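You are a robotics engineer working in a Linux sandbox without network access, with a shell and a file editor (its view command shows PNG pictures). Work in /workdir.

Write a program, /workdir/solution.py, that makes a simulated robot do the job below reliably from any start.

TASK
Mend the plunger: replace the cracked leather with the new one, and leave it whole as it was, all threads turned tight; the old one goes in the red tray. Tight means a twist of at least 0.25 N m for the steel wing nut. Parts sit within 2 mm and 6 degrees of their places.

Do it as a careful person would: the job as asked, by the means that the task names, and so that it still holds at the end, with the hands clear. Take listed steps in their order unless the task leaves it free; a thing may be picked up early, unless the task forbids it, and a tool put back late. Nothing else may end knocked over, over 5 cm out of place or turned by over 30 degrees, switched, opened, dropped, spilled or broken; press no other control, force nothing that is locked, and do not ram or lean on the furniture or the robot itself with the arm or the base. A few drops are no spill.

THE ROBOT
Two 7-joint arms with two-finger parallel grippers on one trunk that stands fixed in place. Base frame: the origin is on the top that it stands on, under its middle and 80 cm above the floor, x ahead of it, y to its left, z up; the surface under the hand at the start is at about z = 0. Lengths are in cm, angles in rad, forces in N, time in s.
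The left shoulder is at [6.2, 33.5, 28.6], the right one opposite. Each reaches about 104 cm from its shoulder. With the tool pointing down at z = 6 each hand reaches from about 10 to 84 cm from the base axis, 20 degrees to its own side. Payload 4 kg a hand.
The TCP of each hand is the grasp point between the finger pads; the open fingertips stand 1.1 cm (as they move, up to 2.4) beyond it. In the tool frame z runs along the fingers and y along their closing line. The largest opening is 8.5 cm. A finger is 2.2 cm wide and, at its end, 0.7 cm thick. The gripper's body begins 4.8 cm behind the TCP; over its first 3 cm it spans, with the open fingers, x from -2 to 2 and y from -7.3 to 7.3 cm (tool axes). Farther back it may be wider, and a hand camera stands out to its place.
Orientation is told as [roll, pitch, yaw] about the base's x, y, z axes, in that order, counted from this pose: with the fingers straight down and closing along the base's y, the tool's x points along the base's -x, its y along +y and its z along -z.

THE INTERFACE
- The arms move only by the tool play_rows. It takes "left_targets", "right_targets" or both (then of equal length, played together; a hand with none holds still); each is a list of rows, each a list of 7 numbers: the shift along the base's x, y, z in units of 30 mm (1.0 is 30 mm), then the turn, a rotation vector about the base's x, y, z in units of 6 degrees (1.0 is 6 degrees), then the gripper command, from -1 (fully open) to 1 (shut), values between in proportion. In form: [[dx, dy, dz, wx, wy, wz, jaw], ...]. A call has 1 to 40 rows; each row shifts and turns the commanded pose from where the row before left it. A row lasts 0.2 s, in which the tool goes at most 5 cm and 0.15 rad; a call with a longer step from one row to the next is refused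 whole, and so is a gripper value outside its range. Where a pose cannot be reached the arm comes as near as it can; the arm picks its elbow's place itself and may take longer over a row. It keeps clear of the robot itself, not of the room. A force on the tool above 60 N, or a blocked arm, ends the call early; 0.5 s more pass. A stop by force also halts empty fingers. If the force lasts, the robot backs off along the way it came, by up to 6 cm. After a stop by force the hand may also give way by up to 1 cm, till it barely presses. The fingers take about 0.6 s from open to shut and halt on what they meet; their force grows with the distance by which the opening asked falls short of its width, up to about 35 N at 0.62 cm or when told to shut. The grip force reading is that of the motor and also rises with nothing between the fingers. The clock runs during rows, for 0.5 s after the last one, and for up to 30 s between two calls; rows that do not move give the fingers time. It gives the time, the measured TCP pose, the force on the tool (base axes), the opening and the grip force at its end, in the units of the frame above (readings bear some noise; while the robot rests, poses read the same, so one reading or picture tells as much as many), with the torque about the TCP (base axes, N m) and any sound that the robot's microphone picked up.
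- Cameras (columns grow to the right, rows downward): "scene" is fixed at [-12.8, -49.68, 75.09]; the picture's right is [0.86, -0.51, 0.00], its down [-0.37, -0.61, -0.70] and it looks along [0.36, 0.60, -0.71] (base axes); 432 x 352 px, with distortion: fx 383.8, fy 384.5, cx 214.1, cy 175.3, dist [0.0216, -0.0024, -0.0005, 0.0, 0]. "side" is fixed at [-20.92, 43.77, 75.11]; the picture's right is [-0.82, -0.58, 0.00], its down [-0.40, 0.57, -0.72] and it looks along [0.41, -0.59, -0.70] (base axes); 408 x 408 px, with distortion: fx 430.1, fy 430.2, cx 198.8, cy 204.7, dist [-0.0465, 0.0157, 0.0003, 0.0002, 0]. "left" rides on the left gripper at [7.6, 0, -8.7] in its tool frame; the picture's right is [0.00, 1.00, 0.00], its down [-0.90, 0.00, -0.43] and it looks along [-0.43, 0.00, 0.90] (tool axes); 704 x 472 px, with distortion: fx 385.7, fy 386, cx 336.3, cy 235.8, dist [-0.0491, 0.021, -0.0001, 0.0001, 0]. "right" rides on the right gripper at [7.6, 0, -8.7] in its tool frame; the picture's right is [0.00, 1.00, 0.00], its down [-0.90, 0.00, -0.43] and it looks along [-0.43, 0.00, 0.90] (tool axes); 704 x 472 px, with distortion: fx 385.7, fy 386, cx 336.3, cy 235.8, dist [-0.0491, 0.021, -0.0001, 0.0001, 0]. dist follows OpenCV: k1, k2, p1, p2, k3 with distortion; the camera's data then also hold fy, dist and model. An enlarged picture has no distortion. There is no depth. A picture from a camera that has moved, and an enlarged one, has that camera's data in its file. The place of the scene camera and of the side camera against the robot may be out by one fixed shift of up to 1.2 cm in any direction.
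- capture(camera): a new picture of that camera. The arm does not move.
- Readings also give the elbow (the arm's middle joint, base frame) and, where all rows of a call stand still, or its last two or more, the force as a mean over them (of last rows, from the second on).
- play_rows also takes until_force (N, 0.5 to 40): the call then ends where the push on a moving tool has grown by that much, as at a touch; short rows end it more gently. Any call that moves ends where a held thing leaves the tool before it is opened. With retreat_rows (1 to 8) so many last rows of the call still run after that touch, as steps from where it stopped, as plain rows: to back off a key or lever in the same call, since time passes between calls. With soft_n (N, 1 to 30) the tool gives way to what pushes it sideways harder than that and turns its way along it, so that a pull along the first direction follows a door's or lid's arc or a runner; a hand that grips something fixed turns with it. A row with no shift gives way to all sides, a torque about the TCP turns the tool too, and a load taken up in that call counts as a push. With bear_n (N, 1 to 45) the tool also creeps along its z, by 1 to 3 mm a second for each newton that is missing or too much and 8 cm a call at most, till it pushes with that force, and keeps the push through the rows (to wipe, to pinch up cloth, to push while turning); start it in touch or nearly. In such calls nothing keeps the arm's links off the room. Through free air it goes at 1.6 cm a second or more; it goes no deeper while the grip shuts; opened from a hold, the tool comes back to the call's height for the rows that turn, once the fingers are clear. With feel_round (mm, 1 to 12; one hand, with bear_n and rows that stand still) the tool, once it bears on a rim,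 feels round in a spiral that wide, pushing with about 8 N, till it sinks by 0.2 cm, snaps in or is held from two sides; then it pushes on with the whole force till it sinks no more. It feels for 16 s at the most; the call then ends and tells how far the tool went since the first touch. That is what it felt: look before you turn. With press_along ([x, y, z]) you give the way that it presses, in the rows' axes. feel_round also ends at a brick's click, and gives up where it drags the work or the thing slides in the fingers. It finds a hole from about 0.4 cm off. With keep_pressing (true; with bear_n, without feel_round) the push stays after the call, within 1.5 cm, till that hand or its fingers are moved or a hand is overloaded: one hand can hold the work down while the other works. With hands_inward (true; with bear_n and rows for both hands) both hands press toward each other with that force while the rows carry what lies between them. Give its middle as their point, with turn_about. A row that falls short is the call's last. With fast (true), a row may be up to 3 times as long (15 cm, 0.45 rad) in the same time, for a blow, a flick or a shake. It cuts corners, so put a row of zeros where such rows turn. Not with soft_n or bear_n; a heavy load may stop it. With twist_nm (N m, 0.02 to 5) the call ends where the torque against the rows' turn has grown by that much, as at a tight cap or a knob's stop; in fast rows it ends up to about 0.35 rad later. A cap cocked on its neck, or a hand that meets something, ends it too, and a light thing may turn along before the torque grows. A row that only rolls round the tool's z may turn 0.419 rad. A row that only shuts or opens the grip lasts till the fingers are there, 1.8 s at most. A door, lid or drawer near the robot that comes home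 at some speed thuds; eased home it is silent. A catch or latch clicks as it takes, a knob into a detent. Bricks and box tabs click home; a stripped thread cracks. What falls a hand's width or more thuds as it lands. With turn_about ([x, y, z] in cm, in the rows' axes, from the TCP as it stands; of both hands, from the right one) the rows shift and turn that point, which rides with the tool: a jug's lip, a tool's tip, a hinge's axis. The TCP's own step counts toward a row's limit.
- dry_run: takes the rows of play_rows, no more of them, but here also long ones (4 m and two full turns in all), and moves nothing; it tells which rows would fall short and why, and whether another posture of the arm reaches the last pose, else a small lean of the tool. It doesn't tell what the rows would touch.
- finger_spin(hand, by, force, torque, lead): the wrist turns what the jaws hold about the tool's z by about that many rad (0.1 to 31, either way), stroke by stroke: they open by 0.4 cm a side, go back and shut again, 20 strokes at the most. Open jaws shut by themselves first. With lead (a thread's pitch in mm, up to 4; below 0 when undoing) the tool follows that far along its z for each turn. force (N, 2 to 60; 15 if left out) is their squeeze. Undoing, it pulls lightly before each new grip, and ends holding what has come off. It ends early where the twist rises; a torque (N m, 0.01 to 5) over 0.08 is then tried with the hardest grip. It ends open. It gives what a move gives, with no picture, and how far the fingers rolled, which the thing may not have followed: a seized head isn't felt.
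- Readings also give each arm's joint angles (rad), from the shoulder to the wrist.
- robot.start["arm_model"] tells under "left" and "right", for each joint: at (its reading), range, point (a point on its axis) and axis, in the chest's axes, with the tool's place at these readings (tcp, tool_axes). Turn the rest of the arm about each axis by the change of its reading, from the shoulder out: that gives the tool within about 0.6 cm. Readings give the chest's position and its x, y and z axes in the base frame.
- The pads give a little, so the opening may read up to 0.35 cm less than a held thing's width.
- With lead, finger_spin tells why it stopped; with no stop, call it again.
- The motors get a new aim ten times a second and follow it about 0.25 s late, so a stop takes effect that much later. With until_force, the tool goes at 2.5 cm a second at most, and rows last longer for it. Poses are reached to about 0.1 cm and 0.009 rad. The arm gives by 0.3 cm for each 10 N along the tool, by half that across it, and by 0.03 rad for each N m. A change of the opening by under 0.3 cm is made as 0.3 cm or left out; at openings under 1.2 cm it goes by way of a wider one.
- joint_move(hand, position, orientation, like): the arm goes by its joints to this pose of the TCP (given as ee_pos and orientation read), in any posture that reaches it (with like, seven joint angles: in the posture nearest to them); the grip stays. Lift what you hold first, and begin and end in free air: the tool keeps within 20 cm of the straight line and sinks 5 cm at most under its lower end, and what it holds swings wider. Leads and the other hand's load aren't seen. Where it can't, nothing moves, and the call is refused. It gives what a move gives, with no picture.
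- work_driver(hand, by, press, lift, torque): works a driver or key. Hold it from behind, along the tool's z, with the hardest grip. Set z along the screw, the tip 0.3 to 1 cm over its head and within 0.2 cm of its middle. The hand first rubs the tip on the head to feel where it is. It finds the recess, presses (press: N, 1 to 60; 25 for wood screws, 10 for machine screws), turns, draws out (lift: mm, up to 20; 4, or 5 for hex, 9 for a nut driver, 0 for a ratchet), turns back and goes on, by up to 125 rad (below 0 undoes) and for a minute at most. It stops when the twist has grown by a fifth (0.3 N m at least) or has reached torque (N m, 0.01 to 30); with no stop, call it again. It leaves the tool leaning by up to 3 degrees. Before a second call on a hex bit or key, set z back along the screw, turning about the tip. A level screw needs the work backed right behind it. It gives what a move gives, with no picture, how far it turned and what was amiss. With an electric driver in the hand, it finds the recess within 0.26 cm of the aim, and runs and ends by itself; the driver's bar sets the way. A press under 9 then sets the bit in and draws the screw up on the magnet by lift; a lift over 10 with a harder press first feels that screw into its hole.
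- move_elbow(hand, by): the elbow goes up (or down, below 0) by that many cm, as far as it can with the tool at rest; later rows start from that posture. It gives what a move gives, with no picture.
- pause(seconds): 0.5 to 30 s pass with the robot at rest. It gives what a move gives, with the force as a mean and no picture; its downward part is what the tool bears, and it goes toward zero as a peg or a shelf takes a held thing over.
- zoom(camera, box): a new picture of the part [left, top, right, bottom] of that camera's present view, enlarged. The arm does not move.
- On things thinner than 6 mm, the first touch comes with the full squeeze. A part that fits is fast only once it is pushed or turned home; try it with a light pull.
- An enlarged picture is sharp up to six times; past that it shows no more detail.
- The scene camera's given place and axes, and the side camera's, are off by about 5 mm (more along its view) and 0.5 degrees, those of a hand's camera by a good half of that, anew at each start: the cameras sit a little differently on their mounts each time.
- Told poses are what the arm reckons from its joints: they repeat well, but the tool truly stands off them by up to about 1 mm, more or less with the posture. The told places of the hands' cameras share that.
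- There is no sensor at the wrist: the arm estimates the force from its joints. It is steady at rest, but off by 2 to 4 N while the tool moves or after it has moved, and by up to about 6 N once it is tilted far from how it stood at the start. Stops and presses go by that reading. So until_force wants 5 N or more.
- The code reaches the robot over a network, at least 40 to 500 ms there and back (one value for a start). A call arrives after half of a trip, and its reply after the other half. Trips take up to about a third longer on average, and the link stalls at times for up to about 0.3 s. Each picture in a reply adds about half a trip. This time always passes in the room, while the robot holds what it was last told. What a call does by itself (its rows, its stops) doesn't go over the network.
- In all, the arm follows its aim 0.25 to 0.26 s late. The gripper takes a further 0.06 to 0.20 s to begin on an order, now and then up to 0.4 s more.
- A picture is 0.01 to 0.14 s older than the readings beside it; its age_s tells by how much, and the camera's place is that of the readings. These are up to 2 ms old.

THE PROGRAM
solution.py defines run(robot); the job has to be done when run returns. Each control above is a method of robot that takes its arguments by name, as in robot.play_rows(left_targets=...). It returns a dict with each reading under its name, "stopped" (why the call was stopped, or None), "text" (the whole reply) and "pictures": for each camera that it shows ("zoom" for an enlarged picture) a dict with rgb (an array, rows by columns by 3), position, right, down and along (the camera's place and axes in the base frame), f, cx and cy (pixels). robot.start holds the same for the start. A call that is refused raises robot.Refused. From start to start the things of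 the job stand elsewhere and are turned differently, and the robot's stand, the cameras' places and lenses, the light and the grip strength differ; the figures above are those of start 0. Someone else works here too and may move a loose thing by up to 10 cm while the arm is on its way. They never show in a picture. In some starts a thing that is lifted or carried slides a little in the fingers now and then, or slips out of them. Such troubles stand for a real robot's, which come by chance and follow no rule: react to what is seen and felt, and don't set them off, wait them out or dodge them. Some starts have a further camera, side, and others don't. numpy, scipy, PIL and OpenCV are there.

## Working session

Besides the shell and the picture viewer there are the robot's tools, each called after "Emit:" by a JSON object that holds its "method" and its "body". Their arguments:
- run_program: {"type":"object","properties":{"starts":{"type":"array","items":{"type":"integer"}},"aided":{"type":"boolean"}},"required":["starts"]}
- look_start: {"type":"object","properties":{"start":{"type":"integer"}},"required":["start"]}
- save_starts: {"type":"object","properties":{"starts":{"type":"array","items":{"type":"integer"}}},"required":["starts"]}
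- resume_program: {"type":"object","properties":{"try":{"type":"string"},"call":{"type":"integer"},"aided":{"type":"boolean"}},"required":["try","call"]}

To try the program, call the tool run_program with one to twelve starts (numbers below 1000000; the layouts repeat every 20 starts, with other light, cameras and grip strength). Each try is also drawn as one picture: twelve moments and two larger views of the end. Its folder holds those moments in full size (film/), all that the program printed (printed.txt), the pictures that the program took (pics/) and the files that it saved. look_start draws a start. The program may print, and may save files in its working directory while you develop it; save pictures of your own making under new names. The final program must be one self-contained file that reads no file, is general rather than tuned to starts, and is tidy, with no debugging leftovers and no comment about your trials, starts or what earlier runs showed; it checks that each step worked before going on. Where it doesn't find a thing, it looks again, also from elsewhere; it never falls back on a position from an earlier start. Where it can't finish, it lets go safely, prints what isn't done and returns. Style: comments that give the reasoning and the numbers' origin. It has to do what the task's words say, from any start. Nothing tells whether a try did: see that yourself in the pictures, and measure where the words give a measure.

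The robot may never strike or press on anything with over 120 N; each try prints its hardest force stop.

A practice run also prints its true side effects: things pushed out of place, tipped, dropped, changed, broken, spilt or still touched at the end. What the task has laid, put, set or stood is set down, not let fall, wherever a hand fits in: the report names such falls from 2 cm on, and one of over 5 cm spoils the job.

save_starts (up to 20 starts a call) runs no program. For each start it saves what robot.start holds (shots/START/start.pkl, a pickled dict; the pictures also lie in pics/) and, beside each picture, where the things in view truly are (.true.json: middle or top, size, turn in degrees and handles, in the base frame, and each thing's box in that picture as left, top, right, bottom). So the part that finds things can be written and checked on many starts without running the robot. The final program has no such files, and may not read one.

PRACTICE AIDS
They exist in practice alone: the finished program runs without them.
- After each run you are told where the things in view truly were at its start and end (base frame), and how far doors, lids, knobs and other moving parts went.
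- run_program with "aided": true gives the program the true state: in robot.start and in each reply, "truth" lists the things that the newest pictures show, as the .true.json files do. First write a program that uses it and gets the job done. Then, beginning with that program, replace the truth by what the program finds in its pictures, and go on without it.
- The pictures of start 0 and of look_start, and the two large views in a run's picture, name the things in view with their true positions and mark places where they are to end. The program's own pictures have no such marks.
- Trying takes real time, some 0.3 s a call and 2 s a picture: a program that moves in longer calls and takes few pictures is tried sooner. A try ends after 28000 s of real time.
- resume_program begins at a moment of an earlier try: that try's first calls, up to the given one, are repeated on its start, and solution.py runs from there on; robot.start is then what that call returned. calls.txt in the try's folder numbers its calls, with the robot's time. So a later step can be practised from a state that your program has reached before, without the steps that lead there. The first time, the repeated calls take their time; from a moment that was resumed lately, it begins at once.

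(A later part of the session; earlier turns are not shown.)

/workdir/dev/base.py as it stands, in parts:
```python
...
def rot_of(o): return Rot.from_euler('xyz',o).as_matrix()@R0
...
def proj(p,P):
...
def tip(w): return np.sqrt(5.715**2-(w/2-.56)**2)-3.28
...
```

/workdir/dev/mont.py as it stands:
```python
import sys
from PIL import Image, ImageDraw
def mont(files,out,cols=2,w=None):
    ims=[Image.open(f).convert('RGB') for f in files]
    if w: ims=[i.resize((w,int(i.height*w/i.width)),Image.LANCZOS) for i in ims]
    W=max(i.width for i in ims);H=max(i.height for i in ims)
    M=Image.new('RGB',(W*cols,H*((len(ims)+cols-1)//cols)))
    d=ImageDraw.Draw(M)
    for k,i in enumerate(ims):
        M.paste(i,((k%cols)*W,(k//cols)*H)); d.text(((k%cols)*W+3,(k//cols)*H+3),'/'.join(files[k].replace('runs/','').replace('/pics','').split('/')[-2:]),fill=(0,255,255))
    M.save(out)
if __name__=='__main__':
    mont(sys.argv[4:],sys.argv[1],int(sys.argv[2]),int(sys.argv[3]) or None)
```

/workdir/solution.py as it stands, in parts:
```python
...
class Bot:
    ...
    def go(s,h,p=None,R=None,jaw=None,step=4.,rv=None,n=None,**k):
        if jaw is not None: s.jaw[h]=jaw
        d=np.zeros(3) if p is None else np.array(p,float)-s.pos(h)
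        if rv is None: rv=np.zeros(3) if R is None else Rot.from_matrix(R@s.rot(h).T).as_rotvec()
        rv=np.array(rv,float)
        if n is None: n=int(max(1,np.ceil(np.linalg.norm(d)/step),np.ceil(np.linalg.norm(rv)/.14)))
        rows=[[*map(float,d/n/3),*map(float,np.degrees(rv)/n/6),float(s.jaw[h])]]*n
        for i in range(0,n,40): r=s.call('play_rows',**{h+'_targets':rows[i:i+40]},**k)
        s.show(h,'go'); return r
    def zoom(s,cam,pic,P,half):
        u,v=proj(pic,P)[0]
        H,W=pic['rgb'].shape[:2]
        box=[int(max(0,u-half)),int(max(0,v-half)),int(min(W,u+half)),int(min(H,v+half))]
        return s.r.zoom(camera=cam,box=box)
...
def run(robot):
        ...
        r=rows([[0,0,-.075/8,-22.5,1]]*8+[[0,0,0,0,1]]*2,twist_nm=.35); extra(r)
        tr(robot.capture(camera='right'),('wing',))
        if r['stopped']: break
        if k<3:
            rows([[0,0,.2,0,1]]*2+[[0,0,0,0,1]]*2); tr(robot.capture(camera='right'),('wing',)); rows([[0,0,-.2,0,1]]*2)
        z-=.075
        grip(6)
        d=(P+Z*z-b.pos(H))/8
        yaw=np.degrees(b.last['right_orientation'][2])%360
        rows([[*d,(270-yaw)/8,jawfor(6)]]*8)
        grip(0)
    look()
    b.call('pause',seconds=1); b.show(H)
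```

```bash
cd /workdir; D=$(ls -d runs/* | tail -1); cat $D/printed.txt | sed "s/ stop None \[\]//; s/ q \[[^]]*\]//; s/keys \[.*//; s/\"right joints allow[^\"]*\"//" | grep -v 'TEXT: \[\] ' | cut -c1-260 | head -110;  python dev/mont.py /tmp/a.png 3 600 $(ls $D/pics/*zoom.png | tail -15)
```

```text
go t 178.2 [14.0, -7.97, 22.12] [0.005, -0.005, 1.742] F [-0.4, -0.3, 0.8] T [-0.19, 0.08, -0.1] o 7.49 0.1
go t 180.2 [10.52, -21.46, 11.29] [-0.002, 0.493, 1.204] F [0.2, -0.1, 2.2] T [0.14, 0.18, -0.15] o 7.49 0.1
     new leather [10.3, -22.0, 0.9] yaw -166.0 tilt 0 [0.0, 1.7]
     brass spreader [17.0, 6.1, 1.5] yaw -90.0 tilt 0 [0.0, 3.0]
     steel wing nut [16.0, -5.9, 1.2] yaw -88.0 tilt 0 [0.0, 2.4]
     cracked leather [7.5, 18.0, 1.3] yaw -90.0 tilt 0 [0.4, 2.1]
go t 182.7 [10.49, -21.44, 2.41] [0.0, 0.493, 1.206] F [0.2, 1.2, 1.6] T [-0.08, 0.1, 0.03] o 7.49 0.0
go t 183.5 [10.52, -21.43, 2.41] [-0.003, 0.483, 1.204] F [0.5, 0.7, 1.6] T [0.02, 0.08, -0.04] o 7.49 0.0
     new leather [10.3, -22.0, 0.9] yaw -166.0 tilt 0 [0.0, 1.7]
     brass spreader [17.0, 6.1, 1.5] yaw -90.0 tilt 0 [0.0, 3.0]
     steel wing nut [16.0, -5.9, 1.2] yaw -88.0 tilt 0 [0.0, 2.4]
     cracked leather [7.5, 18.0, 1.3] yaw -90.0 tilt 0 [0.4, 2.1]
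 t 185.2 [10.53, -21.42, 2.43] [-0.003, 0.483, 1.204] F [0.6, 0.8, 2.6] T [0.02, 0.1, -0.02] o 5.45 3.4
     new leather [10.3, -22.0, 0.9] yaw -166.0 tilt 0 [0.0, 1.7]
     brass spreader [17.0, 6.1, 1.5] yaw -90.0 tilt 0 [0.0, 3.0]
     steel wing nut [16.0, -5.9, 1.2] yaw -88.0 tilt 0 [0.0, 2.4]
     cracked leather [7.5, 18.0, 1.3] yaw -90.0 tilt 0 [0.4, 2.1]
go t 187.4 [10.56, -21.45, 16.41] [-0.003, 0.48, 1.206] F [0.1, 0.3, 0.2] T [-0.02, 0.11, -0.13] o 5.45 3.3
     new leather [10.3, -22.1, 14.8] yaw -166.0 tilt 0 [14.0, 15.7]
go t 189.7 [9.19, 3.58, 14.84] [0.005, 0.494, 1.212] F [0.3, 0.3, 1.5] T [-0.08, 0.11, -0.07] o 5.45 2.5
go t 190.4 [9.26, 3.62, 14.44] [0.002, 0.485, 1.199] F [0.0, 0.8, 2.5] T [-0.02, 0.05, 0.01] o 5.45 3.7
     new leather [9.0, 3.0, 12.9] yaw -166.0 tilt 0 [12.0, 13.7]
go t 197.3 [9.28, 3.61, 8.03] [0.002, 0.485, 1.201] F [1.1, 0.8, 3.7] T [-0.03, 0.16, -0.09] o 5.45 2.6 stop stopped in row 27 (right hand): the held thing left the tool; the commanded pose is now the measured one []
     new leather [9.0, 3.0, 7.1] yaw -167.0 tilt 0 [6.2, 7.9]
 t 198.8 [9.28, 3.61, 8.03] [0.002, 0.485, 1.199] F [1.1, 0.9, 3.4] T [-0.02, 0.14, -0.1] o 7.0 0.0
     new leather [9.0, 3.0, 7.1] yaw -167.0 tilt 0 [6.2, 7.9]
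go t 200.3 [9.2, 3.63, 16.09] [0.004, 0.483, 1.201] F [0.9, 0.4, -0.1] T [-0.15, 0.16, -0.25] o 7.0 0.0
go t 204.0 [17.02, 6.05, 16.93] [-0.003, 0.002, -3.137] F [-0.2, -0.8, 1.2] T [0.0, 0.06, -0.03] o 4.49 0.0
     brass spreader [17.0, 6.1, 1.5] yaw -90.0 tilt 0 [0.0, 3.0]
go t 206.3 [17.06, 6.05, 3.75] [0.0, 0.002, -3.14] F [0.9, -0.7, 2.1] T [-0.07, 0.3, -0.02] o 4.49 0.1
go t 207.1 [16.99, 6.13, 3.88] [-0.002, 0.002, -3.14] F [1.0, -0.7, 1.5] T [0.06, 0.27, -0.05] o 4.49 0.0
 t 208.4 [16.99, 6.12, 3.87] [0.0, 0.002, -3.14] F [0.4, -1.2, 1.2] T [0.01, 0.19, -0.01] o 2.61 31.7
go t 210.4 [17.0, 6.06, 16.45] [-0.002, 0.002, -3.14] F [0.0, -0.5, -1.5] T [-0.19, 0.03, 0.0] o 2.61 31.5
go t 211.6 [8.99, 3.1, 16.02] [0.0, 0.0, -3.141] F [0.8, -0.3, -0.8] T [-0.11, 0.41, -0.04] o 2.61 32.1
go t 212.3 [9.01, 2.96, 15.68] [0.002, 0.0, -3.141] F [0.2, -0.2, -0.3] T [-0.13, 0.19, 0.09] o 2.61 31.8
     brass spreader [9.0, 3.0, 13.3] yaw -90.0 tilt 0 [11.8, 14.8]
go t 217.7 [9.02, 3.01, 10.49] [0.002, 0.0, -3.141] F [0.8, 0.2, 0.4] T [-0.36, 0.25, 0.08] o 2.61 32.0 stop stopped in row 23 (right hand): the force on the tool changed by as much as was asked; the commanded pose now lies on the row's line, as far along as t
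     new leather [9.0, 3.0, 7.1] yaw -167.0 tilt 0 [6.2, 7.9]
     brass spreader [9.1, 3.0, 8.1] yaw -90.0 tilt 0 [6.6, 9.6]
 t 219.1 [9.02, 3.03, 10.5] [0.002, 0.0, -3.141] F [0.6, -0.5, 1.7] T [-0.26, 0.19, 0.07] o 4.55 0.0
     new leather [9.0, 3.0, 7.1] yaw -167.0 tilt 0 [6.2, 7.9]
     brass spreader [9.0, 3.1, 8.1] yaw -90.0 tilt 0 [6.6, 9.6]
go t 220.4 [8.99, 2.94, 17.02] [0.002, 0.0, -3.141] F [0.3, -1.0, 0.0] T [-0.1, 0.25, -0.11] o 4.55 0.0
go t 221.7 [16.02, -5.89, 16.93] [-0.005, 0.002, -3.108] F [0.4, -0.4, 0.0] T [-0.17, 0.28, -0.01] o 6.04 0.1
     steel wing nut [16.0, -5.9, 1.2] yaw -88.0 tilt 0 [0.0, 2.4]
go t 224.0 [15.98, -5.9, 2.48] [-0.002, 0.002, -3.108] F [0.3, -0.2, 2.7] T [-0.12, 0.22, -0.01] o 6.04 0.0
go t 224.8 [15.99, -5.89, 2.64] [-0.003, 0.002, -3.108] F [-0.9, 0.0, 1.6] T [-0.15, -0.03, 0.06] o 6.04 0.1
 t 226.5 [15.98, -5.89, 2.64] [-0.003, 0.002, -3.108] F [-0.9, 0.1, 1.8] T [-0.21, -0.05, 0.03] o 4.55 31.6
go t 228.4 [16.01, -5.92, 15.0] [-0.003, 0.002, -3.108] F [-0.2, -0.9, 0.1] T [-0.04, 0.03, -0.12] o 4.55 31.9
go t 231.2 [8.99, 3.09, 14.95] [0.003, 0.0, -1.566] F [0.2, -1.0, 1.0] T [0.05, 0.11, 0.02] o 4.55 31.5
go t 231.9 [8.99, 2.89, 14.32] [0.002, 0.0, -1.569] F [0.2, 0.4, 2.5] T [-0.27, 0.22, 0.15] o 4.55 31.5
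     steel wing nut [9.0, 2.8, 12.8] yaw 0.0 tilt 0 [11.6, 14.0]
go t 235.2 [9.0, 3.01, 13.25] [0.002, 0.0, -1.569] F [0.5, -0.8, 3.3] T [-0.07, 0.24, 0.15] o 4.55 32.1 stop stopped in row 13 (right hand): the force on the tool changed by as much as was asked; the commanded pose now lies on the row's line, as far along as t
     steel wing nut [9.0, 3.0, 11.7] yaw 0.0 tilt 0 [10.5, 12.9]
 t 238.9 [9.01, 2.96, 13.16] [0.0, 0.0, 1.571] F [0.3, -0.3, 2.8] T [-0.31, 0.21, 0.1] o 4.55 32.2
     steel wing nut [9.0, 3.0, 11.6] yaw -180.0 tilt 0 [10.4, 12.8]
 t 240.3 [9.01, 2.96, 13.16] [0.002, -0.002, 1.571] F [0.8, 1.8, -10.1] T [-0.29, 0.2, 0.08] o 4.55 31.7
     steel wing nut [9.0, 3.0, 11.6] yaw -180.0 tilt 0 [10.4, 12.8]
 t 241.4 [9.01, 2.96, 13.16] [0.002, 0.0, 1.571] F [0.1, -1.0, 1.7] T [-0.34, 0.24, 0.07] o 4.55 31.5
 t 242.5 [9.02, 2.96, 13.16] [0.002, 0.0, 1.571] F [0.4, 0.2, 2.8] T [-0.39, 0.3, 0.08] o 6.04 0.0
 t 245.2 [9.08, 3.02, 13.18] [0.003, 0.0, -1.566] F [0.2, -0.6, 0.4] T [-0.14, 0.2, 0.02] o 6.04 0.0
 t 246.9 [9.02, 3.07, 13.19] [0.005, 0.0, -1.566] F [0.5, -0.7, 0.5] T [-0.12, 0.21, -0.08] o 4.55 31.8
 t 250.4 [9.01, 2.92, 13.13] [0.002, 0.0, 1.565] F [1.4, -5.3, 1.4] T [-0.21, 0.31, -0.08] o 4.55 31.8
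     steel wing nut [9.0, 3.0, 11.5] yaw 0.0 tilt 0 [10.3, 12.7]
 t 251.8 [9.01, 2.92, 13.13] [-0.001, 0.0, 1.566] F [2.5, -3.0, -8.7] T [-0.14, 0.27, -0.06] o 4.55 31.5
     steel wing nut [9.0, 3.0, 11.5] yaw 0.0 tilt 0 [10.3, 12.7]
 t 252.9 [9.01, 2.92, 13.13] [-0.001, 0.0, 1.566] F [1.7, -5.0, 1.5] T [-0.25, 0.26, -0.07] o 4.55 31.4
 t 255.1 [9.01, 2.92, 13.13] [0.0, -0.002, 1.566] F [0.1, -0.4, 1.6] T [0.03, 0.22, 0.06] o 6.04 0.0
 t 257.8 [9.02, 3.16, 13.14] [0.003, 0.0, -1.558] F [0.5, -0.8, 1.1] T [-0.1, 0.1, -0.02] o 6.04 0.0
 t 259.5 [9.0, 3.11, 13.14] [0.005, 0.0, -1.564] F [0.0, -1.4, 1.6] T [0.01, 0.05, -0.04] o 4.59 32.2
 t 262.6 [9.0, 2.86, 13.06] [0.002, 0.004, 1.571] F [1.1, -8.0, 2.6] T [-0.36, 0.39, 0.12] o 4.55 31.8
     steel wing nut [9.0, 3.0, 11.4] yaw 179.0 tilt 0 [10.2, 12.6]
 t 264.0 [9.0, 2.86, 13.06] [0.002, 0.004, 1.571] F [1.7, -6.1, -5.5] T [-0.33, 0.41, 0.11] o 4.55 31.9
     steel wing nut [9.0, 3.0, 11.4] yaw 179.0 tilt 0 [10.2, 12.6]
 t 265.1 [9.0, 2.86, 13.06] [0.002, 0.004, 1.571] F [1.0, -8.0, 2.6] T [-0.36, 0.4, 0.11] o 4.55 31.2
 t 266.9 [9.01, 2.86, 13.06] [0.002, 0.004, 1.569] F [0.5, -0.3, 2.0] T [-0.17, 0.2, -0.02] o 6.04 0.1
 t 269.6 [9.07, 3.36, 13.08] [-0.002, 0.0, -1.561] F [0.9, -0.2, -0.1] T [-0.15, 0.2, 0.04] o 6.04 0.2
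 t 271.2 [9.01, 3.21, 13.02] [0.002, 0.0, -1.56] F [1.0, -0.3, 0.2] T [-0.18, 0.4, -0.01] o 4.59 31.4
 t 274.4 [9.01, 2.79, 12.94] [0.002, 0.007, 1.573] F [0.7, -12.6, 3.7] T [-0.31, 0.21, 0.12] o 4.55 31.6
     steel wing nut [9.0, 3.0, 11.4] yaw -1.0 tilt 0 [10.2, 12.6]
 t 276.5 [9.01, 2.8, 12.94] [0.002, 0.005, 1.571] F [0.4, -0.2, 1.6] T [-0.16, 0.13, 0.03] o 6.04 0.1
 t 279.3 [9.03, 3.53, 12.92] [-0.002, 0.0, -1.562] F [0.3, 0.8, 1.6] T [-0.28, 0.2, -0.02] o 6.04 0.0
 t 281.1 [9.02, 3.5, 12.96] [-0.002, 0.002, -1.562] F [-0.2, -0.2, 1.2] T [-0.01, 0.09, -0.14] o 4.59 31.8
 t 287.1 [9.5, 3.78, 12.99] [-0.009, -0.007, 1.566] F [-0.8, -1.2, 0.9] T [-0.18, -0.08, -0.09] o 3.04 31.6 stop stopped in row 10 (right hand): the held thing left the tool; the commanded pose is now the measured one []
   TEXT: [, 'stopped in row 10 (right hand): the held thing left the tool; the commanded pose is now the measured one'] 
     steel wing nut [9.0, 3.0, 11.3] yaw -149.0 tilt 0 [10.1, 12.5]
     new leather [9.0, 3.0, 7.1] yaw -167.0 tilt 0 [6.2, 7.9]
     brass spreader [9.0, 3.1, 8.1] yaw -90.0 tilt 0 [6.6, 9.6]
     steel wing nut [9.0, 3.0, 11.3] yaw -149.0 tilt 0 [10.1, 12.5]
     cracked leather [7.5, 18.0, 1.3] yaw -90.0 tilt 0 [0.4, 2.1]
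 t 289.0 [9.49, 3.78, 12.98] [-0.009, -0.006, 1.567] F [-0.8, 0.1, 1.3] T [-0.19, -0.1, -0.1] o 3.04 31.8
```

```bash
cd /workdir; cat > /tmp/hand.py <<'E'
import pickle,sys,numpy as np,cv2
sys.path.insert(0,'dev')
from base import *
def balls(w):
    t=tip(w);B=[]
    for s in (-1,1):
        B+=[(x,s*(w/2+.35),t-.5,.55) for x in (-.6,.6)]
        B+=[(0,s*(w/2+.6),t-2.3,1.2),(0,s*(w/2+.9),t-4.6,1.5),(0,s*(w/4+3.1),-5.8,2.1)]
    B+=[(0,0,-8.5,4.0)]+[(0,0,z,4.7) for z in (-13,-18,-23,-27,-31)]+[(8.2,0,-10,3.2),(5.5,0,-14,3)]
    return np.array(B)
out=[]
for s,c,h in ((2,'scene','right'),(8,'scene','right'),(10,'scene','left'),(12,'scene','right'),(3,'scene','left'),(18,'scene','left')):
    d=pickle.load(open(f'shots/{s}/start.pkl','rb')); p=d['pictures'][c]
    im=cv2.resize(p['rgb'],None,fx=1.5,fy=1.5,interpolation=cv2.INTER_CUBIC)
    for h in ('left','right'):
      R=rot_of(d[h+'_orientation']);B=balls(8.5);W=B[:,:3]@R.T+d[h+'_ee_pos']
      for q,r,uv in zip(W,B[:,3],proj(p,W)):
        z=(q-p['position'])@p['along']
        if z>5 and abs(uv).max()<2000: cv2.circle(im,(int(uv[0]*1.5),int(uv[1]*1.5)),int(1.5*r*p['f']/z),(0,255,0),1)
    out.append(im)
cv2.imwrite('/tmp/a.png',np.vstack([np.hstack(out[:3]),np.hstack(out[3:])])[...,::-1])
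E
python /tmp/hand.py
```

```text
(no output)
```

View /tmp/a.png

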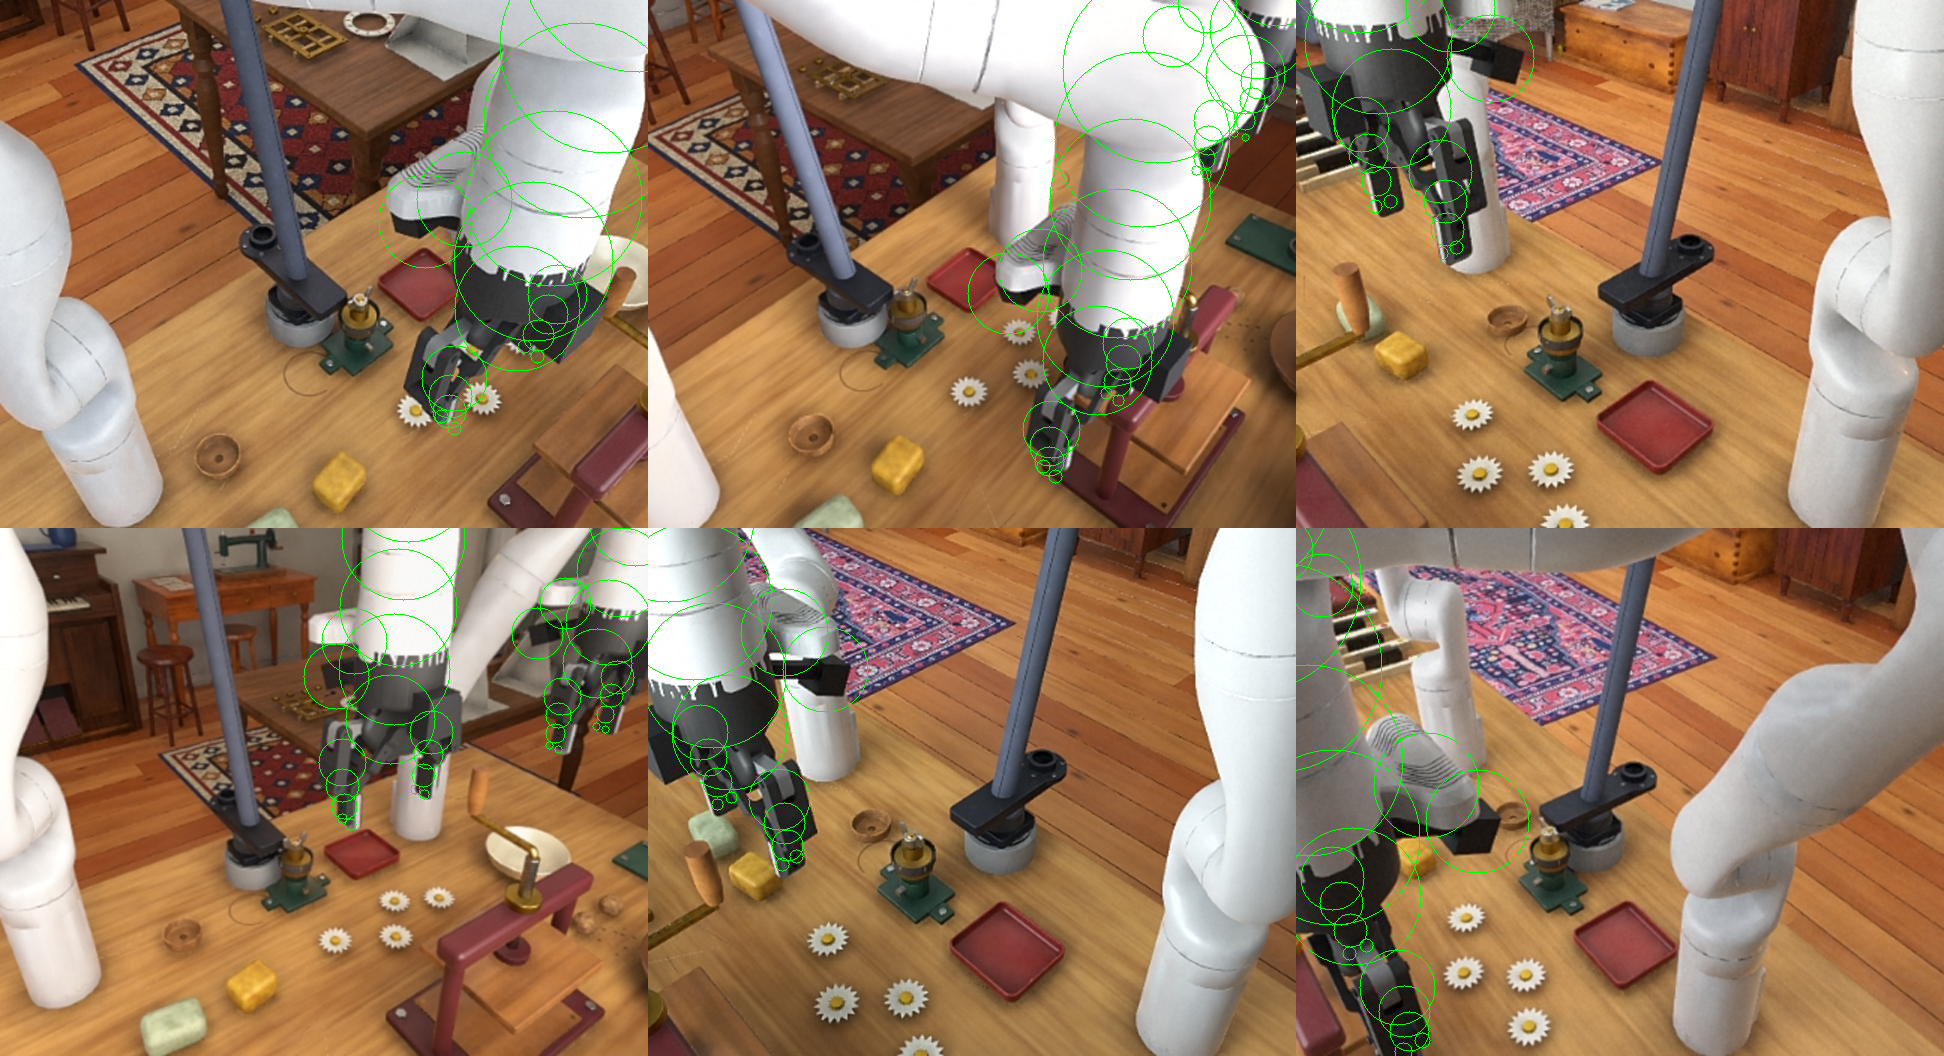

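```bash
cd /workdir; cat > dev/aided.py <<'E'
import numpy as np, cv2, pickle
from scipy.spatial.transform import Rotation
UP=np.array([0,0,1.]); DOWN=np.diag([-1.,1.,-1.])
SHOULDER=np.array([6.,-33.3,28.6])
def turn(v): return Rotation.from_rotvec(v).as_matrix()
def swing(a,b):
    n=np.cross(a,b); s=np.linalg.norm(n)
    return n*(np.arctan2(s,a@b)/s) if s>1e-9 else np.zeros(3)
def wrap(a,period=360): return (a+period/2)%period-period/2
def tip(w): return np.sqrt(5.715**2-(w/2-.56)**2)-3.28
class Pose:
    def __init__(s,p,yaw,lean=(0,0,0)):
        s.p=np.array(p,float); s.yaw=float(yaw); s.lean=np.array(lean,float)
        s.R=turn(s.lean)@turn(UP*np.radians(yaw))@DOWN
    @staticmethod
    def of(p,R,near):
        lean=swing(-UP,R[:,2]); Y=turn(-lean)@R@DOWN
        return Pose(p,near+wrap(np.degrees(np.arctan2(Y[1,0],Y[0,0]))-near),lean)
    def at(s,p): return Pose(p,s.yaw,s.lean)
    def up(s,dz): return s.at(s.p+UP*dz)
    def z(s,z): return s.up(z-s.p[2])
    def mix(s,o,t): return Pose(s.p+(o.p-s.p)*t,s.yaw+(o.yaw-s.yaw)*t,s.lean+(o.lean-s.lean)*t)
def pitched(p,yaw,tilt): return Pose(p,yaw,turn(UP*np.radians(yaw))@[0,np.radians(tilt),0])
def between(a,b,step):
    ang=np.radians(abs(b.yaw-a.yaw)); le=np.linalg.norm(b.lean-a.lean); d=np.linalg.norm(b.p-a.p)
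    roll=d<.2 and le<1e-4 and np.linalg.norm(a.lean)<1e-4
    n=int(max(1,np.ceil(d/step-1e-6),np.ceil(ang/.4 if roll else (ang+le)/.14)))
    return [a.mix(b,(i+1)/n) for i in range(n)]
def balls(w):
    t=tip(w);B=[]
    for s in (-1,1):
        B+=[(x,s*(w/2+.35),t-.5,.55) for x in (-.6,.6)]
        B+=[(0,s*(w/2+.6),t-2.3,1.2),(0,s*(w/2+.9),t-4.6,1.5),(0,s*(w/4+3.1),-5.8,2.1),(5.5,s*2.3,-14,2.5)]
    B+=[(0,0,-8.5,4.0),(-4.5,0,-7,3),(7.8,0,-9.8,2.8)]+[(0,0,z,4.7) for z in (-13,-18,-23,-27,-31)]
    return np.array(B)
def clearance(pose,w,obs):
    B=balls(w); W=B[:,:3]@pose.R.T+pose.p; O=np.array(obs,float)
    d=np.hypot(W[:,None,0]-O[:,0],W[:,None,1]-O[:,1])-O[:,2]; h=W[:,None,2]-O[:,3]
    return (np.where((d>0)&(h>0),np.hypot(d,h),np.maximum(d,h))-B[:,3:]).min()
def comfy(pose):
    W=pose.p-31*pose.R[:,2]-SHOULDER
    return np.linalg.norm(W)>26 and abs(pose.yaw-(np.degrees(np.arctan2(W[1],W[0]))-155))<=146
class Hand:
    def __init__(s,robot,name):
        s.robot=robot;s.name=name;s.now=robot.start;s.width=8.5
        s.aim=Pose([0,0,0],0); s.aim=s.pose()
    def pose(s):
        return Pose.of(s.now[s.name+'_ee_pos'],Rotation.from_euler('xyz',s.now[s.name+'_orientation']).as_matrix()@DOWN,s.aim.yaw)
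    def rows(s,poses):
        a=s.aim;out=[]
        for b in poses:
            out.append([*map(float,(b.p-a.p)/3),*map(float,np.degrees(Rotation.from_matrix(b.R@a.R.T).as_rotvec())/6),float(np.clip(1-2*s.width/8.5,-1,1))]);a=b
        return out
    def show(s,tag=''):
        r=s.now;h=s.name;p=s.pose()
        print(f"{tag} t{r['t']} p{r[h+'_ee_pos']} err{(p.p-s.aim.p).round(2)} yaw{p.yaw:.1f}/{s.aim.yaw:.1f} F{r[h+'_force']} Tz{r[h+'_wrist_torque'][2]} o{r[h+'_opening']} g{r[h+'_gripper_force']} q{np.round(r[h+'_joint angles'],1).tolist()}",r['stopped'] or '',[l for l in r['text'].split('\n') if not l.startswith(('left','right','chest','t:','stopped'))] or '')
    def play(s,poses,tag='',**k):
        for i in range(0,len(poses),40):
            part=poses[i:i+40]; a=s.aim
            s.now=s.robot.play_rows(**{s.name+'_targets':s.rows(part)},**k); s.aim=part[-1]
            if s.now['stopped']:
                m=s.pose()
                if 'line' in s.now['stopped'] and np.linalg.norm(part[-1].p-a.p)>.3:
                    d=part[-1].p-a.p; s.aim=a.mix(part[-1],(m.p-a.p)@d/(d@d))
                elif 'line' in s.now['stopped']:
                    s.aim=a.mix(part[-1],(m.yaw-a.yaw)/(part[-1].yaw-a.yaw))
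                else: s.aim=m
                break
        s.show(tag); return s.now['stopped']
    def move(s,*way,step=3.,rest=0,**k):
        a=s.aim;poses=[]
        for b in way: poses+=between(a,b,step);a=b
        return s.play(poses+[a]*rest,**k)
    def grip(s,w): s.width=w; return s.play([s.aim]*2,tag='grip')
    def reach(s,*way):
        return 'every row' in s.robot.dry_run(**{s.name+'_targets':s.rows(way)})['text']
def proj(p,P):
    d=np.atleast_2d(P)-np.array(p['position'])
    x=d@np.array(p['right']);y=d@np.array(p['down']);z=d@np.array(p['along'])
    return np.c_[p['cx']+p['f']*x/z,p['cy']+p.get('fy',p['f'])*y/z]
class Lost(Exception): pass
def run(robot):
    L=Hand(robot,'left'); h=Hand(robot,'right'); log=[]
    def look(tag,at=None,rad=3.5):
        if at is None: r=robot.zoom(camera='right',box=[0,0,704,472])
        else:
            m=h.pose(); c=m.p+m.R@[7.6,0,-8.7]
            cam=dict(position=c,right=m.R[:,1],down=m.R@[-.903,0,-.43],along=m.R@[-.43,0,.903],f=386,cx=336,cy=236)
            u,v=proj(cam,at)[0]; hh=np.clip(386*rad/((at-c)@cam['along']),40,230); hw=hh*704/472
            u=np.clip(u,hw,704-hw);v=np.clip(v,hh,472-hh)
            r=robot.zoom(camera='right',box=[int(u-hw),int(v-hh),int(u+hw),int(v+hh)])
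        T={t['name']:t for t in r['truth']}
        log.append(dict(tag=tag,pic=r['pictures']['zoom'],truth=r['truth'],p=h.now['right_ee_pos'],o=h.now['right_orientation'],w=h.now['right_opening']))
        print('  look',tag,[(n.split()[-1] if 'leather' not in n else n.split()[0],t['centre'],t['yaw'],t['tilt']) for n,t in T.items() if n in('new leather','cracked leather','brass spreader','steel wing nut','red tray')])
        return T
    def main():
        L.move(L.aim.z(42),Pose([36,42,42],45))
        h.move(h.aim.z(42),Pose([24,-10,42],-120),Pose([22,-5,32],-180))
        T=look('survey')
        P=np.array(T['steel wing nut']['centre'])*[1,1,0]; NL=np.array(T['new leather']['centre'])*[1,1,0]; TR=P+[-1.5,15,0]
        fixed=[(0,0,1.7,200),(0,0,5,9),(6,-33,4.8,36),(6,33,4.8,36),(*P[:2],2.9,12),(*P[:2],6,1.2),(*TR[:2],7,1.8),(*(P+[14,-16,0])[:2],3.7,4),(*(P+[14,-27,0])[:2],4.4,4)]+[(*(P+d)[:2],2.2,1.4) for d in ([13,-1.5,0],[11.5,11.5,0],[17.5,6.5,0],[15,18,0])]
        loose={'new leather':(*NL[:2],2.85,1.7)}
        def obs(skip=None): return fixed+[v for k,v in loose.items() if k!=skip]
        h.width=6
        for yaw,d in ((-180,[6,5,23]),(-180,[6,-6,20]),(-210,[0,0,15.5]),(-150,[0,0,15.5]),(-90,[0,0,15.5]),(-35,[0,0,15.5])):
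            h.move(Pose(P+d,yaw)); look('calib',P+UP*9,4)
        h.move(Pose(P+UP*15.5,-180),Pose(P+UP*12.2,-180),step=1.5)
        z=12.2
        for k in range(20):
            h.grip(0); z+=.075*(-30-h.aim.yaw)/180
            h.move(Pose(P+UP*z,-30),Pose(P+UP*(z+.4),-30),step=.2,rest=2,tag=f'stroke{k}')
            if h.pose().p[2]-z>.28: break
            h.move(Pose(P+UP*z,-30)); h.grip(6); h.move(Pose(P+UP*z,-210))
            if k%4==0: look('strokes',P+UP*10.5)
        def spot():
            best=None
            for x in np.arange(2,27):
                for y in np.arange(-20,25):
                    q=np.array([x,y,0.])
                    if np.linalg.norm(q[:2]-SHOULDER[:2])<27: continue
                    c=min(np.hypot(x-o[0],y-o[1])-o[2] for o in obs())
                    for yaw in (-180,-150,-120,-90):
                        if c<3: break
                        cc=clearance(Pose(q+UP*2.6,yaw),6,obs())
                        sc=min(c,5)+2*min(cc,1.5)-.1*np.linalg.norm(q-P)
                        if best is None or sc>best[0]: best=(sc,q,yaw)
            print('spot',best); return best[1:]
        def carry(*way,**k):
            if h.move(*way,**k): raise Lost
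        def inhand(name,tag):
            m=h.pose(); T=look(tag,m.p+m.R[:,2]*1.8)
            if name not in T: raise Lost
            o=m.R.T@(np.array(T[name]['centre'])-m.p); print('  INHAND',name,o.round(2),'tilt',T[name]['tilt']); return o
        carry(h.aim.z(15),step=1); inhand('steel wing nut','held nut')
        A,ya=spot(); carry(Pose(A+UP*15,ya),Pose(A+UP*4,ya)); inhand('steel wing nut','held nut')
        h.move(h.aim.z(1.5),step=.2,until_force=6); h.grip(6); loose['steel wing nut']=(*A[:2],2.3,2.4)
        h.width=4.5; h.width=6; h.move(h.aim.z(16)); look('parked nut',A+UP)
        h.width=4.5; h.move(Pose(P+UP*16,-180)); look('rod spreader',P+UP*9,4); h.move(h.aim.z(10.5),step=1.5); h.grip(0)
        carry(h.aim.z(16),step=1); inhand('brass spreader','held spreader')
        B,yb=spot(); carry(Pose(B+UP*16,yb),Pose(B+UP*5,yb)); inhand('brass spreader','held spreader')
        h.move(h.aim.z(3),step=.2,until_force=6); h.grip(4.5); loose['brass spreader']=(*B[:2],2.4,3)
        h.move(h.aim.z(16)); look('parked spreader',B+UP*1.5)
        h.width=7.3; h.move(Pose(P+UP*16,-180)); look('rod old',P+UP*9,4); h.move(h.aim.z(8.45),step=1.5); h.grip(4.9)
        carry(h.aim.z(14.5),step=1); inhand('cracked leather','held old')
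        carry(Pose(TR+UP*14.5,-150)); T=look('tray'); 
        if 'red tray' in T: TR=np.array(T['red tray']['centre'])*[1,1,0]
        carry(Pose(TR+UP*4,-150)); inhand('cracked leather','held old')
        h.move(h.aim.z(1.5),step=.2,until_force=5); h.grip(6.7); h.move(h.aim.z(16)); look('old in tray',TR+UP,6)
        h.width=7.3; h.move(Pose(P+UP*16,-180)); look('rod bare',P+UP*9,4)
        h.move(Pose([22,-5,32],-180)); T=look('survey'); 
        def fetch(name,c,zg,depth,w,wo,yaws):
            for tries in range(3):
                C=[]
                for yaw in yaws:
                    for t in ((0,) if name!='new leather' else range(-36,37,4)):
                        g=pitched(c,yaw,t); g=g.at(c+UP*zg-g.R[:,2]*(tip(w)-depth))
                        if not comfy(g): continue
                        cc=clearance(g,wo,obs(name))
                        if cc>.2: C.append((abs(t)/10-min(cc,2)+abs(yaw+120)/200,g,t,cc))
                C.sort(key=lambda x:x[0])
                for _,g,t,cc in C[:12]:
                    hi=max(h.aim.p[2],24 if t else 16); way=[h.aim.z(hi),g.z(hi),g.up(8)]
                    if h.reach(*way,g): break
                    print('unreachable',g.yaw,t)
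                else: raise Lost
                print('plan',g.yaw,t,cc); h.width=wo; h.move(*way); T=look('above '+name,c+UP,4.5)
                c2=np.array(T[name]['centre'])*[1,1,0] if name in T else None
                if c2 is None:
                    h.move(h.aim.z(26),Pose([22,-5,32],-180)); c2=np.array(look('survey')[name]['centre'])*[1,1,0]
                if np.linalg.norm(c2-c)<.15: break
                print('MOVED',name,c,c2); c=c2
            h.move(g,step=1.5); T=look('around '+name,c+UP,4); h.grip(w-.8 if 'leather' in name else 0); del loose[name]; return t
        def put(name,half,yaw,t):
            m=h.aim; base=m.p[2]
            carry(m.up(13),step=2); o=inhand(name,'held '+name)
            g=pitched(P,yaw,t); g=g.at(P+UP*(12.2+half)-g.R@o); carry(g); o=inhand(name,'held '+name)
            g=g.at(P+UP*(11.8+half)-g.R@o); carry(g)
            h.move(g.up(-6),step=.25,until_force=6,tag='insert'); look('inserted '+name,P+UP*9,4)
        t=fetch('new leather',np.array(T['new leather']['centre'])*[1,1,0],1.25,.65,5.7,7.3,range(-250,110,15))
        put('new leather',.85,-180 if t<=0 else -90,t)
        h.grip(7); h.move(h.aim.up(8)); h.move(Pose(P+UP*16,-180)); look('rod new',P+UP*9,4)
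        fetch('brass spreader',B,2.3,.9,2.6,4.5,[yb]); put('brass spreader',1.5,-180,0)
        h.grip(4.5); h.move(h.aim.up(6)); look('rod new spreader',P+UP*9,4)
        fetch('steel wing nut',A,1.7,1.3,4.6,6,[ya]); put('steel wing nut',1.2,-30,0)
        z=h.aim.p[2]
        for k in range(20):
            z-=.075
            if h.move(Pose(P+UP*z,-210),twist_nm=.3,rest=2,tag=f'tighten{k}'): break
            h.grip(6); h.move(Pose(P+UP*z,-30)); h.grip(0)
        look('tight',P+UP*10.5); h.play([h.aim]*3)
        h.grip(6); h.move(h.aim.z(16)); look('done',P+UP*9,4); h.move(h.aim.z(26))
    try: main()
    except Lost:
        print('LOST'); look('lost'); 
        h.move(h.aim.z(20)); look('lost'); h.move(Pose([22,-5,32],-180)); look('survey')
    finally:
        pickle.dump(log,open('log.pkl','wb'))
E
cp dev/aided.py solution.py
```

```text
(no output)
```

Emit:
{"method": "run_program", "body": {"starts": [1], "aided": true}}

```text
start 1: the program ran to its end; ended at 426 s after 216 calls; force stops 0; side effects: none; picture: runs/009_start1/film.png
truly, at the start (base frame, cm): new leather middle [2.5, -20.1, 0.9], turned 116.0 degrees; brass spreader middle [14.0, -2.0, 8.1], turned -90.0 degrees; steel wing nut middle [14.0, -2.0, 10.8], turned -90.0 degrees; cracked leather middle [14.0, -2.0, 7.1], turned -90.0 degrees; scrap tray top [12.5, 13.0, 0.4], turned -90.0 degrees; flower press crank middle [43.0, 6.0, 28.4], turned to 0.0 degrees (shut 0.0, open 1800.0); flower press platen middle [49.0, 6.0, 11.5], slid to 0.0 (shut 0.0, open 8.6); olive soap cake middle [28.0, -29.0, 2.0], turned -98.0 degrees; 50 gram weight middle [41.0, -34.0, 1.4], turned -90.0 degrees; daisy head middle [31.5, 4.5, 0.7], turned -10.0 degrees; 20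 gram weight middle [41.0, -28.5, 1.0], turned -90.0 degrees; 100 gram weight middle [41.0, -39.5, 1.8], turned -90.0 degrees; 20 gram weight middle [41.0, -23.0, 1.0], turned -90.0 degrees; daisy head middle [29.0, 16.0, 0.7], turned -90.0 degrees; beeswax block middle [28.0, -18.0, 1.9], turned -80.0 degrees; daisy head middle [25.5, 9.5, 0.7], turned -50.0 degrees
truly, at the end (base frame, cm): new leather middle [14.0, -2.0, 7.1], turned 35.0 degrees; brass spreader middle [14.0, -1.9, 8.1], turned -90.0 degrees; steel wing nut middle [14.0, -2.0, 10.8], turned 70.0 degrees; cracked leather middle [12.6, 13.0, 1.3], turned -60.0 degrees; scrap tray top [12.5, 13.0, 0.4], turned -90.0 degrees; daisy head middle [27.0, -3.5, 0.7], turned 30.0 degrees; red tray middle [12.5, 13.0, 0.9], turned -90.0 degrees; daisy head middle [25.5, 9.5, 0.7], turned -50.0 degrees; nutcracker lever middle [53.8, 54.0, 20.8], turned to 0.0 degrees (shut 0.0, open 93.0); flower press crank middle [43.0, 6.0, 28.4], turned to 0.0 degrees (shut 0.0, open 1800.0); daisy head middle [31.5, 4.5, 0.7], turned -10.0 degrees; beeswax block middle [28.0, -18.0, 1.9], turned -80.0 degrees; daisy head middle [29.0, 16.0, 0.7], turned -90.0 degrees; olive soap cake middle [28.0, -29.0, 2.0], turned -98.0 degrees; flower press platen middle [49.0, 6.0, 11.5], slid to 0.0 (shut 0.0, open 8.6); kernel dish middle [31.0, 35.0, 2.1], turned -90.0 degrees
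truly, parts that move: flower press crank turns from 0 (shut) to 1800 (open) degrees: 0 at the start, 0 to 0 on the way, 0 at the end; flower press platen slides from 0 (shut) to 86 (open) mm: 0 at the start, 0 to 0 on the way, 0 at the end; nutcracker lever turns from 0 (shut) to 93 (open) degrees: 0 at the start, 0 to 0 on the way, 0 at the end
, 0.8]  
tighten9 t397.6 p[13.99, -1.97, 12.27] err[-0.01  0.03 -0.03] yaw-210.4/-210.0 F[0.3, -4.8, -1.1] Tz-0.09 o4.6 g32.7 q[2.3, 0.8, 1.5, 2.2, -0.9, 1.1, -0.8]  
grip t399.4 p[13.98, -1.96, 12.27] err[-0.02  0.04 -0.03] yaw-210.2/-210.0 F[-1.1, -0.5, -0.2] Tz-0.07 o6.0 g0.0 q[2.3, 0.8, 1.5, 2.2, -0.9, 1.1, -0.8]  
 t402.4 p[14.05, -1.93, 12.19] err[ 0.05  0.07 -0.11] yaw-29.8/-30.0 F[-0.6, -0.2, -0.9] Tz-0.14 o6.0 g0.0 q[0.7, 0.5, -0.8, 2.2, 0.5, 0.7, 0.8]  
grip t404.6 p[14.0, -1.99, 12.32] err[0.   0.01 0.02] yaw-29.9/-30.0 F[0.8, -1.7, 3.2] Tz-0.2 o4.6 g32.9 q[0.7, 0.5, -0.8, 2.2, 0.5, 0.7, 0.8]  
tighten10 t409.4 p[13.97, -1.98, 12.25] err[-0.03  0.02  0.02] yaw-210.1/-210.0 F[-1.9, -4.6, 1.7] Tz-0.09 o4.6 g32.8 q[2.3, 0.8, 1.5, 2.2, -0.9, 1.1, -0.8]  
grip t411.2 p[13.97, -1.98, 12.25] err[-0.03  0.02  0.02] yaw-210.3/-210.0 F[-0.1, -0.5, -0.2] Tz-0.06 o6.0 g0.1 q[2.3, 0.8, 1.5, 2.2, -0.9, 1.1, -0.8]  
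 t414.1 p[14.06, -1.94, 12.21] err[ 0.06  0.06 -0.02] yaw-29.8/-30.0 F[-0.4, 0.6, -1.2] Tz-0.13 o6.0 g0.1 q[0.7, 0.5, -0.8, 2.2, 0.5, 0.7, 0.8]  
grip t416.2 p[13.99, -1.99, 12.21] err[-0.01  0.01 -0.02] yaw-30.0/-30.0 F[-2.5, -0.2, -1.1] Tz-0.14 o4.6 g32.5 q[0.7, 0.5, -0.8, 2.2, 0.5, 0.7, 0.8]  
tighten11 t419.4 p[13.93, -1.95, 12.17] err[0. 0. 0.] yaw-203.5/-203.5 F[-0.2, -3.3, 1.0] Tz-0.11 o4.6 g32.5 q[2.3, 0.7, 1.4, 2.2, -0.9, 1.0, -0.7] stopped in row 10 (right hand): the torque grew by the amount asked; the commanded pose is now the measured one 
  look tight [('new', [14.0, -2.0, 7.1], 35.0, 0), ('spreader', [14.0, -1.9, 8.1], -90.0, 0), ('nut', [14.0, -2.0, 10.8], 70.0, 0), ('cracked', [12.6, 13.0, 1.3], -60.0, 0), ('tray', [12.5, 13.0, 0.9], -90.0, 0)]
 t421.2 p[13.93, -1.95, 12.17] err[0. 0. 0.] yaw-203.3/-203.5 F[-1.4, -1.1, 1.2] Tz-0.07 o4.6 g33.0 q[2.3, 0.7, 1.4, 2.2, -0.9, 1.0, -0.7]  
grip t422.6 p[13.99, -2.0, 12.16] err[ 0.06 -0.05 -0.01] yaw-203.3/-203.5 F[0.3, -0.1, -0.6] Tz-0.21 o6.0 g0.1 q[2.3, 0.7, 1.4, 2.2, -0.9, 1.0, -0.7]  
 t423.9 p[13.97, -1.97, 15.99] err[ 0.04 -0.02 -0.01] yaw-203.3/-203.5 F[1.5, -2.3, -0.6] Tz-0.1 o6.0 g0.2 q[2.3, 0.7, 1.6, 2.2, -0.8, 1.1, -0.8]  
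  look done [('new', [14.0, -2.0, 7.1], 35.0, 0), ('spreader', [14.0, -1.9, 8.1], -90.0, 0), ('nut', [14.0, -2.0, 10.8], 70.0, 0), ('cracked', [12.6, 13.0, 1.3], -60.0, 0), ('tray', [12.5, 13.0, 0.9], -90.0, 0)]
 t425.9 p[13.99, -2.05, 26.04] err[ 0.06 -0.1   0.04] yaw-203.3/-203.5 F[-0.5, -1.7, 0.0] Tz-0.17 o6.0 g0.0 q[2.5, 0.6, 1.8, 2.0, -0.6, 1.4, -1.0]
```

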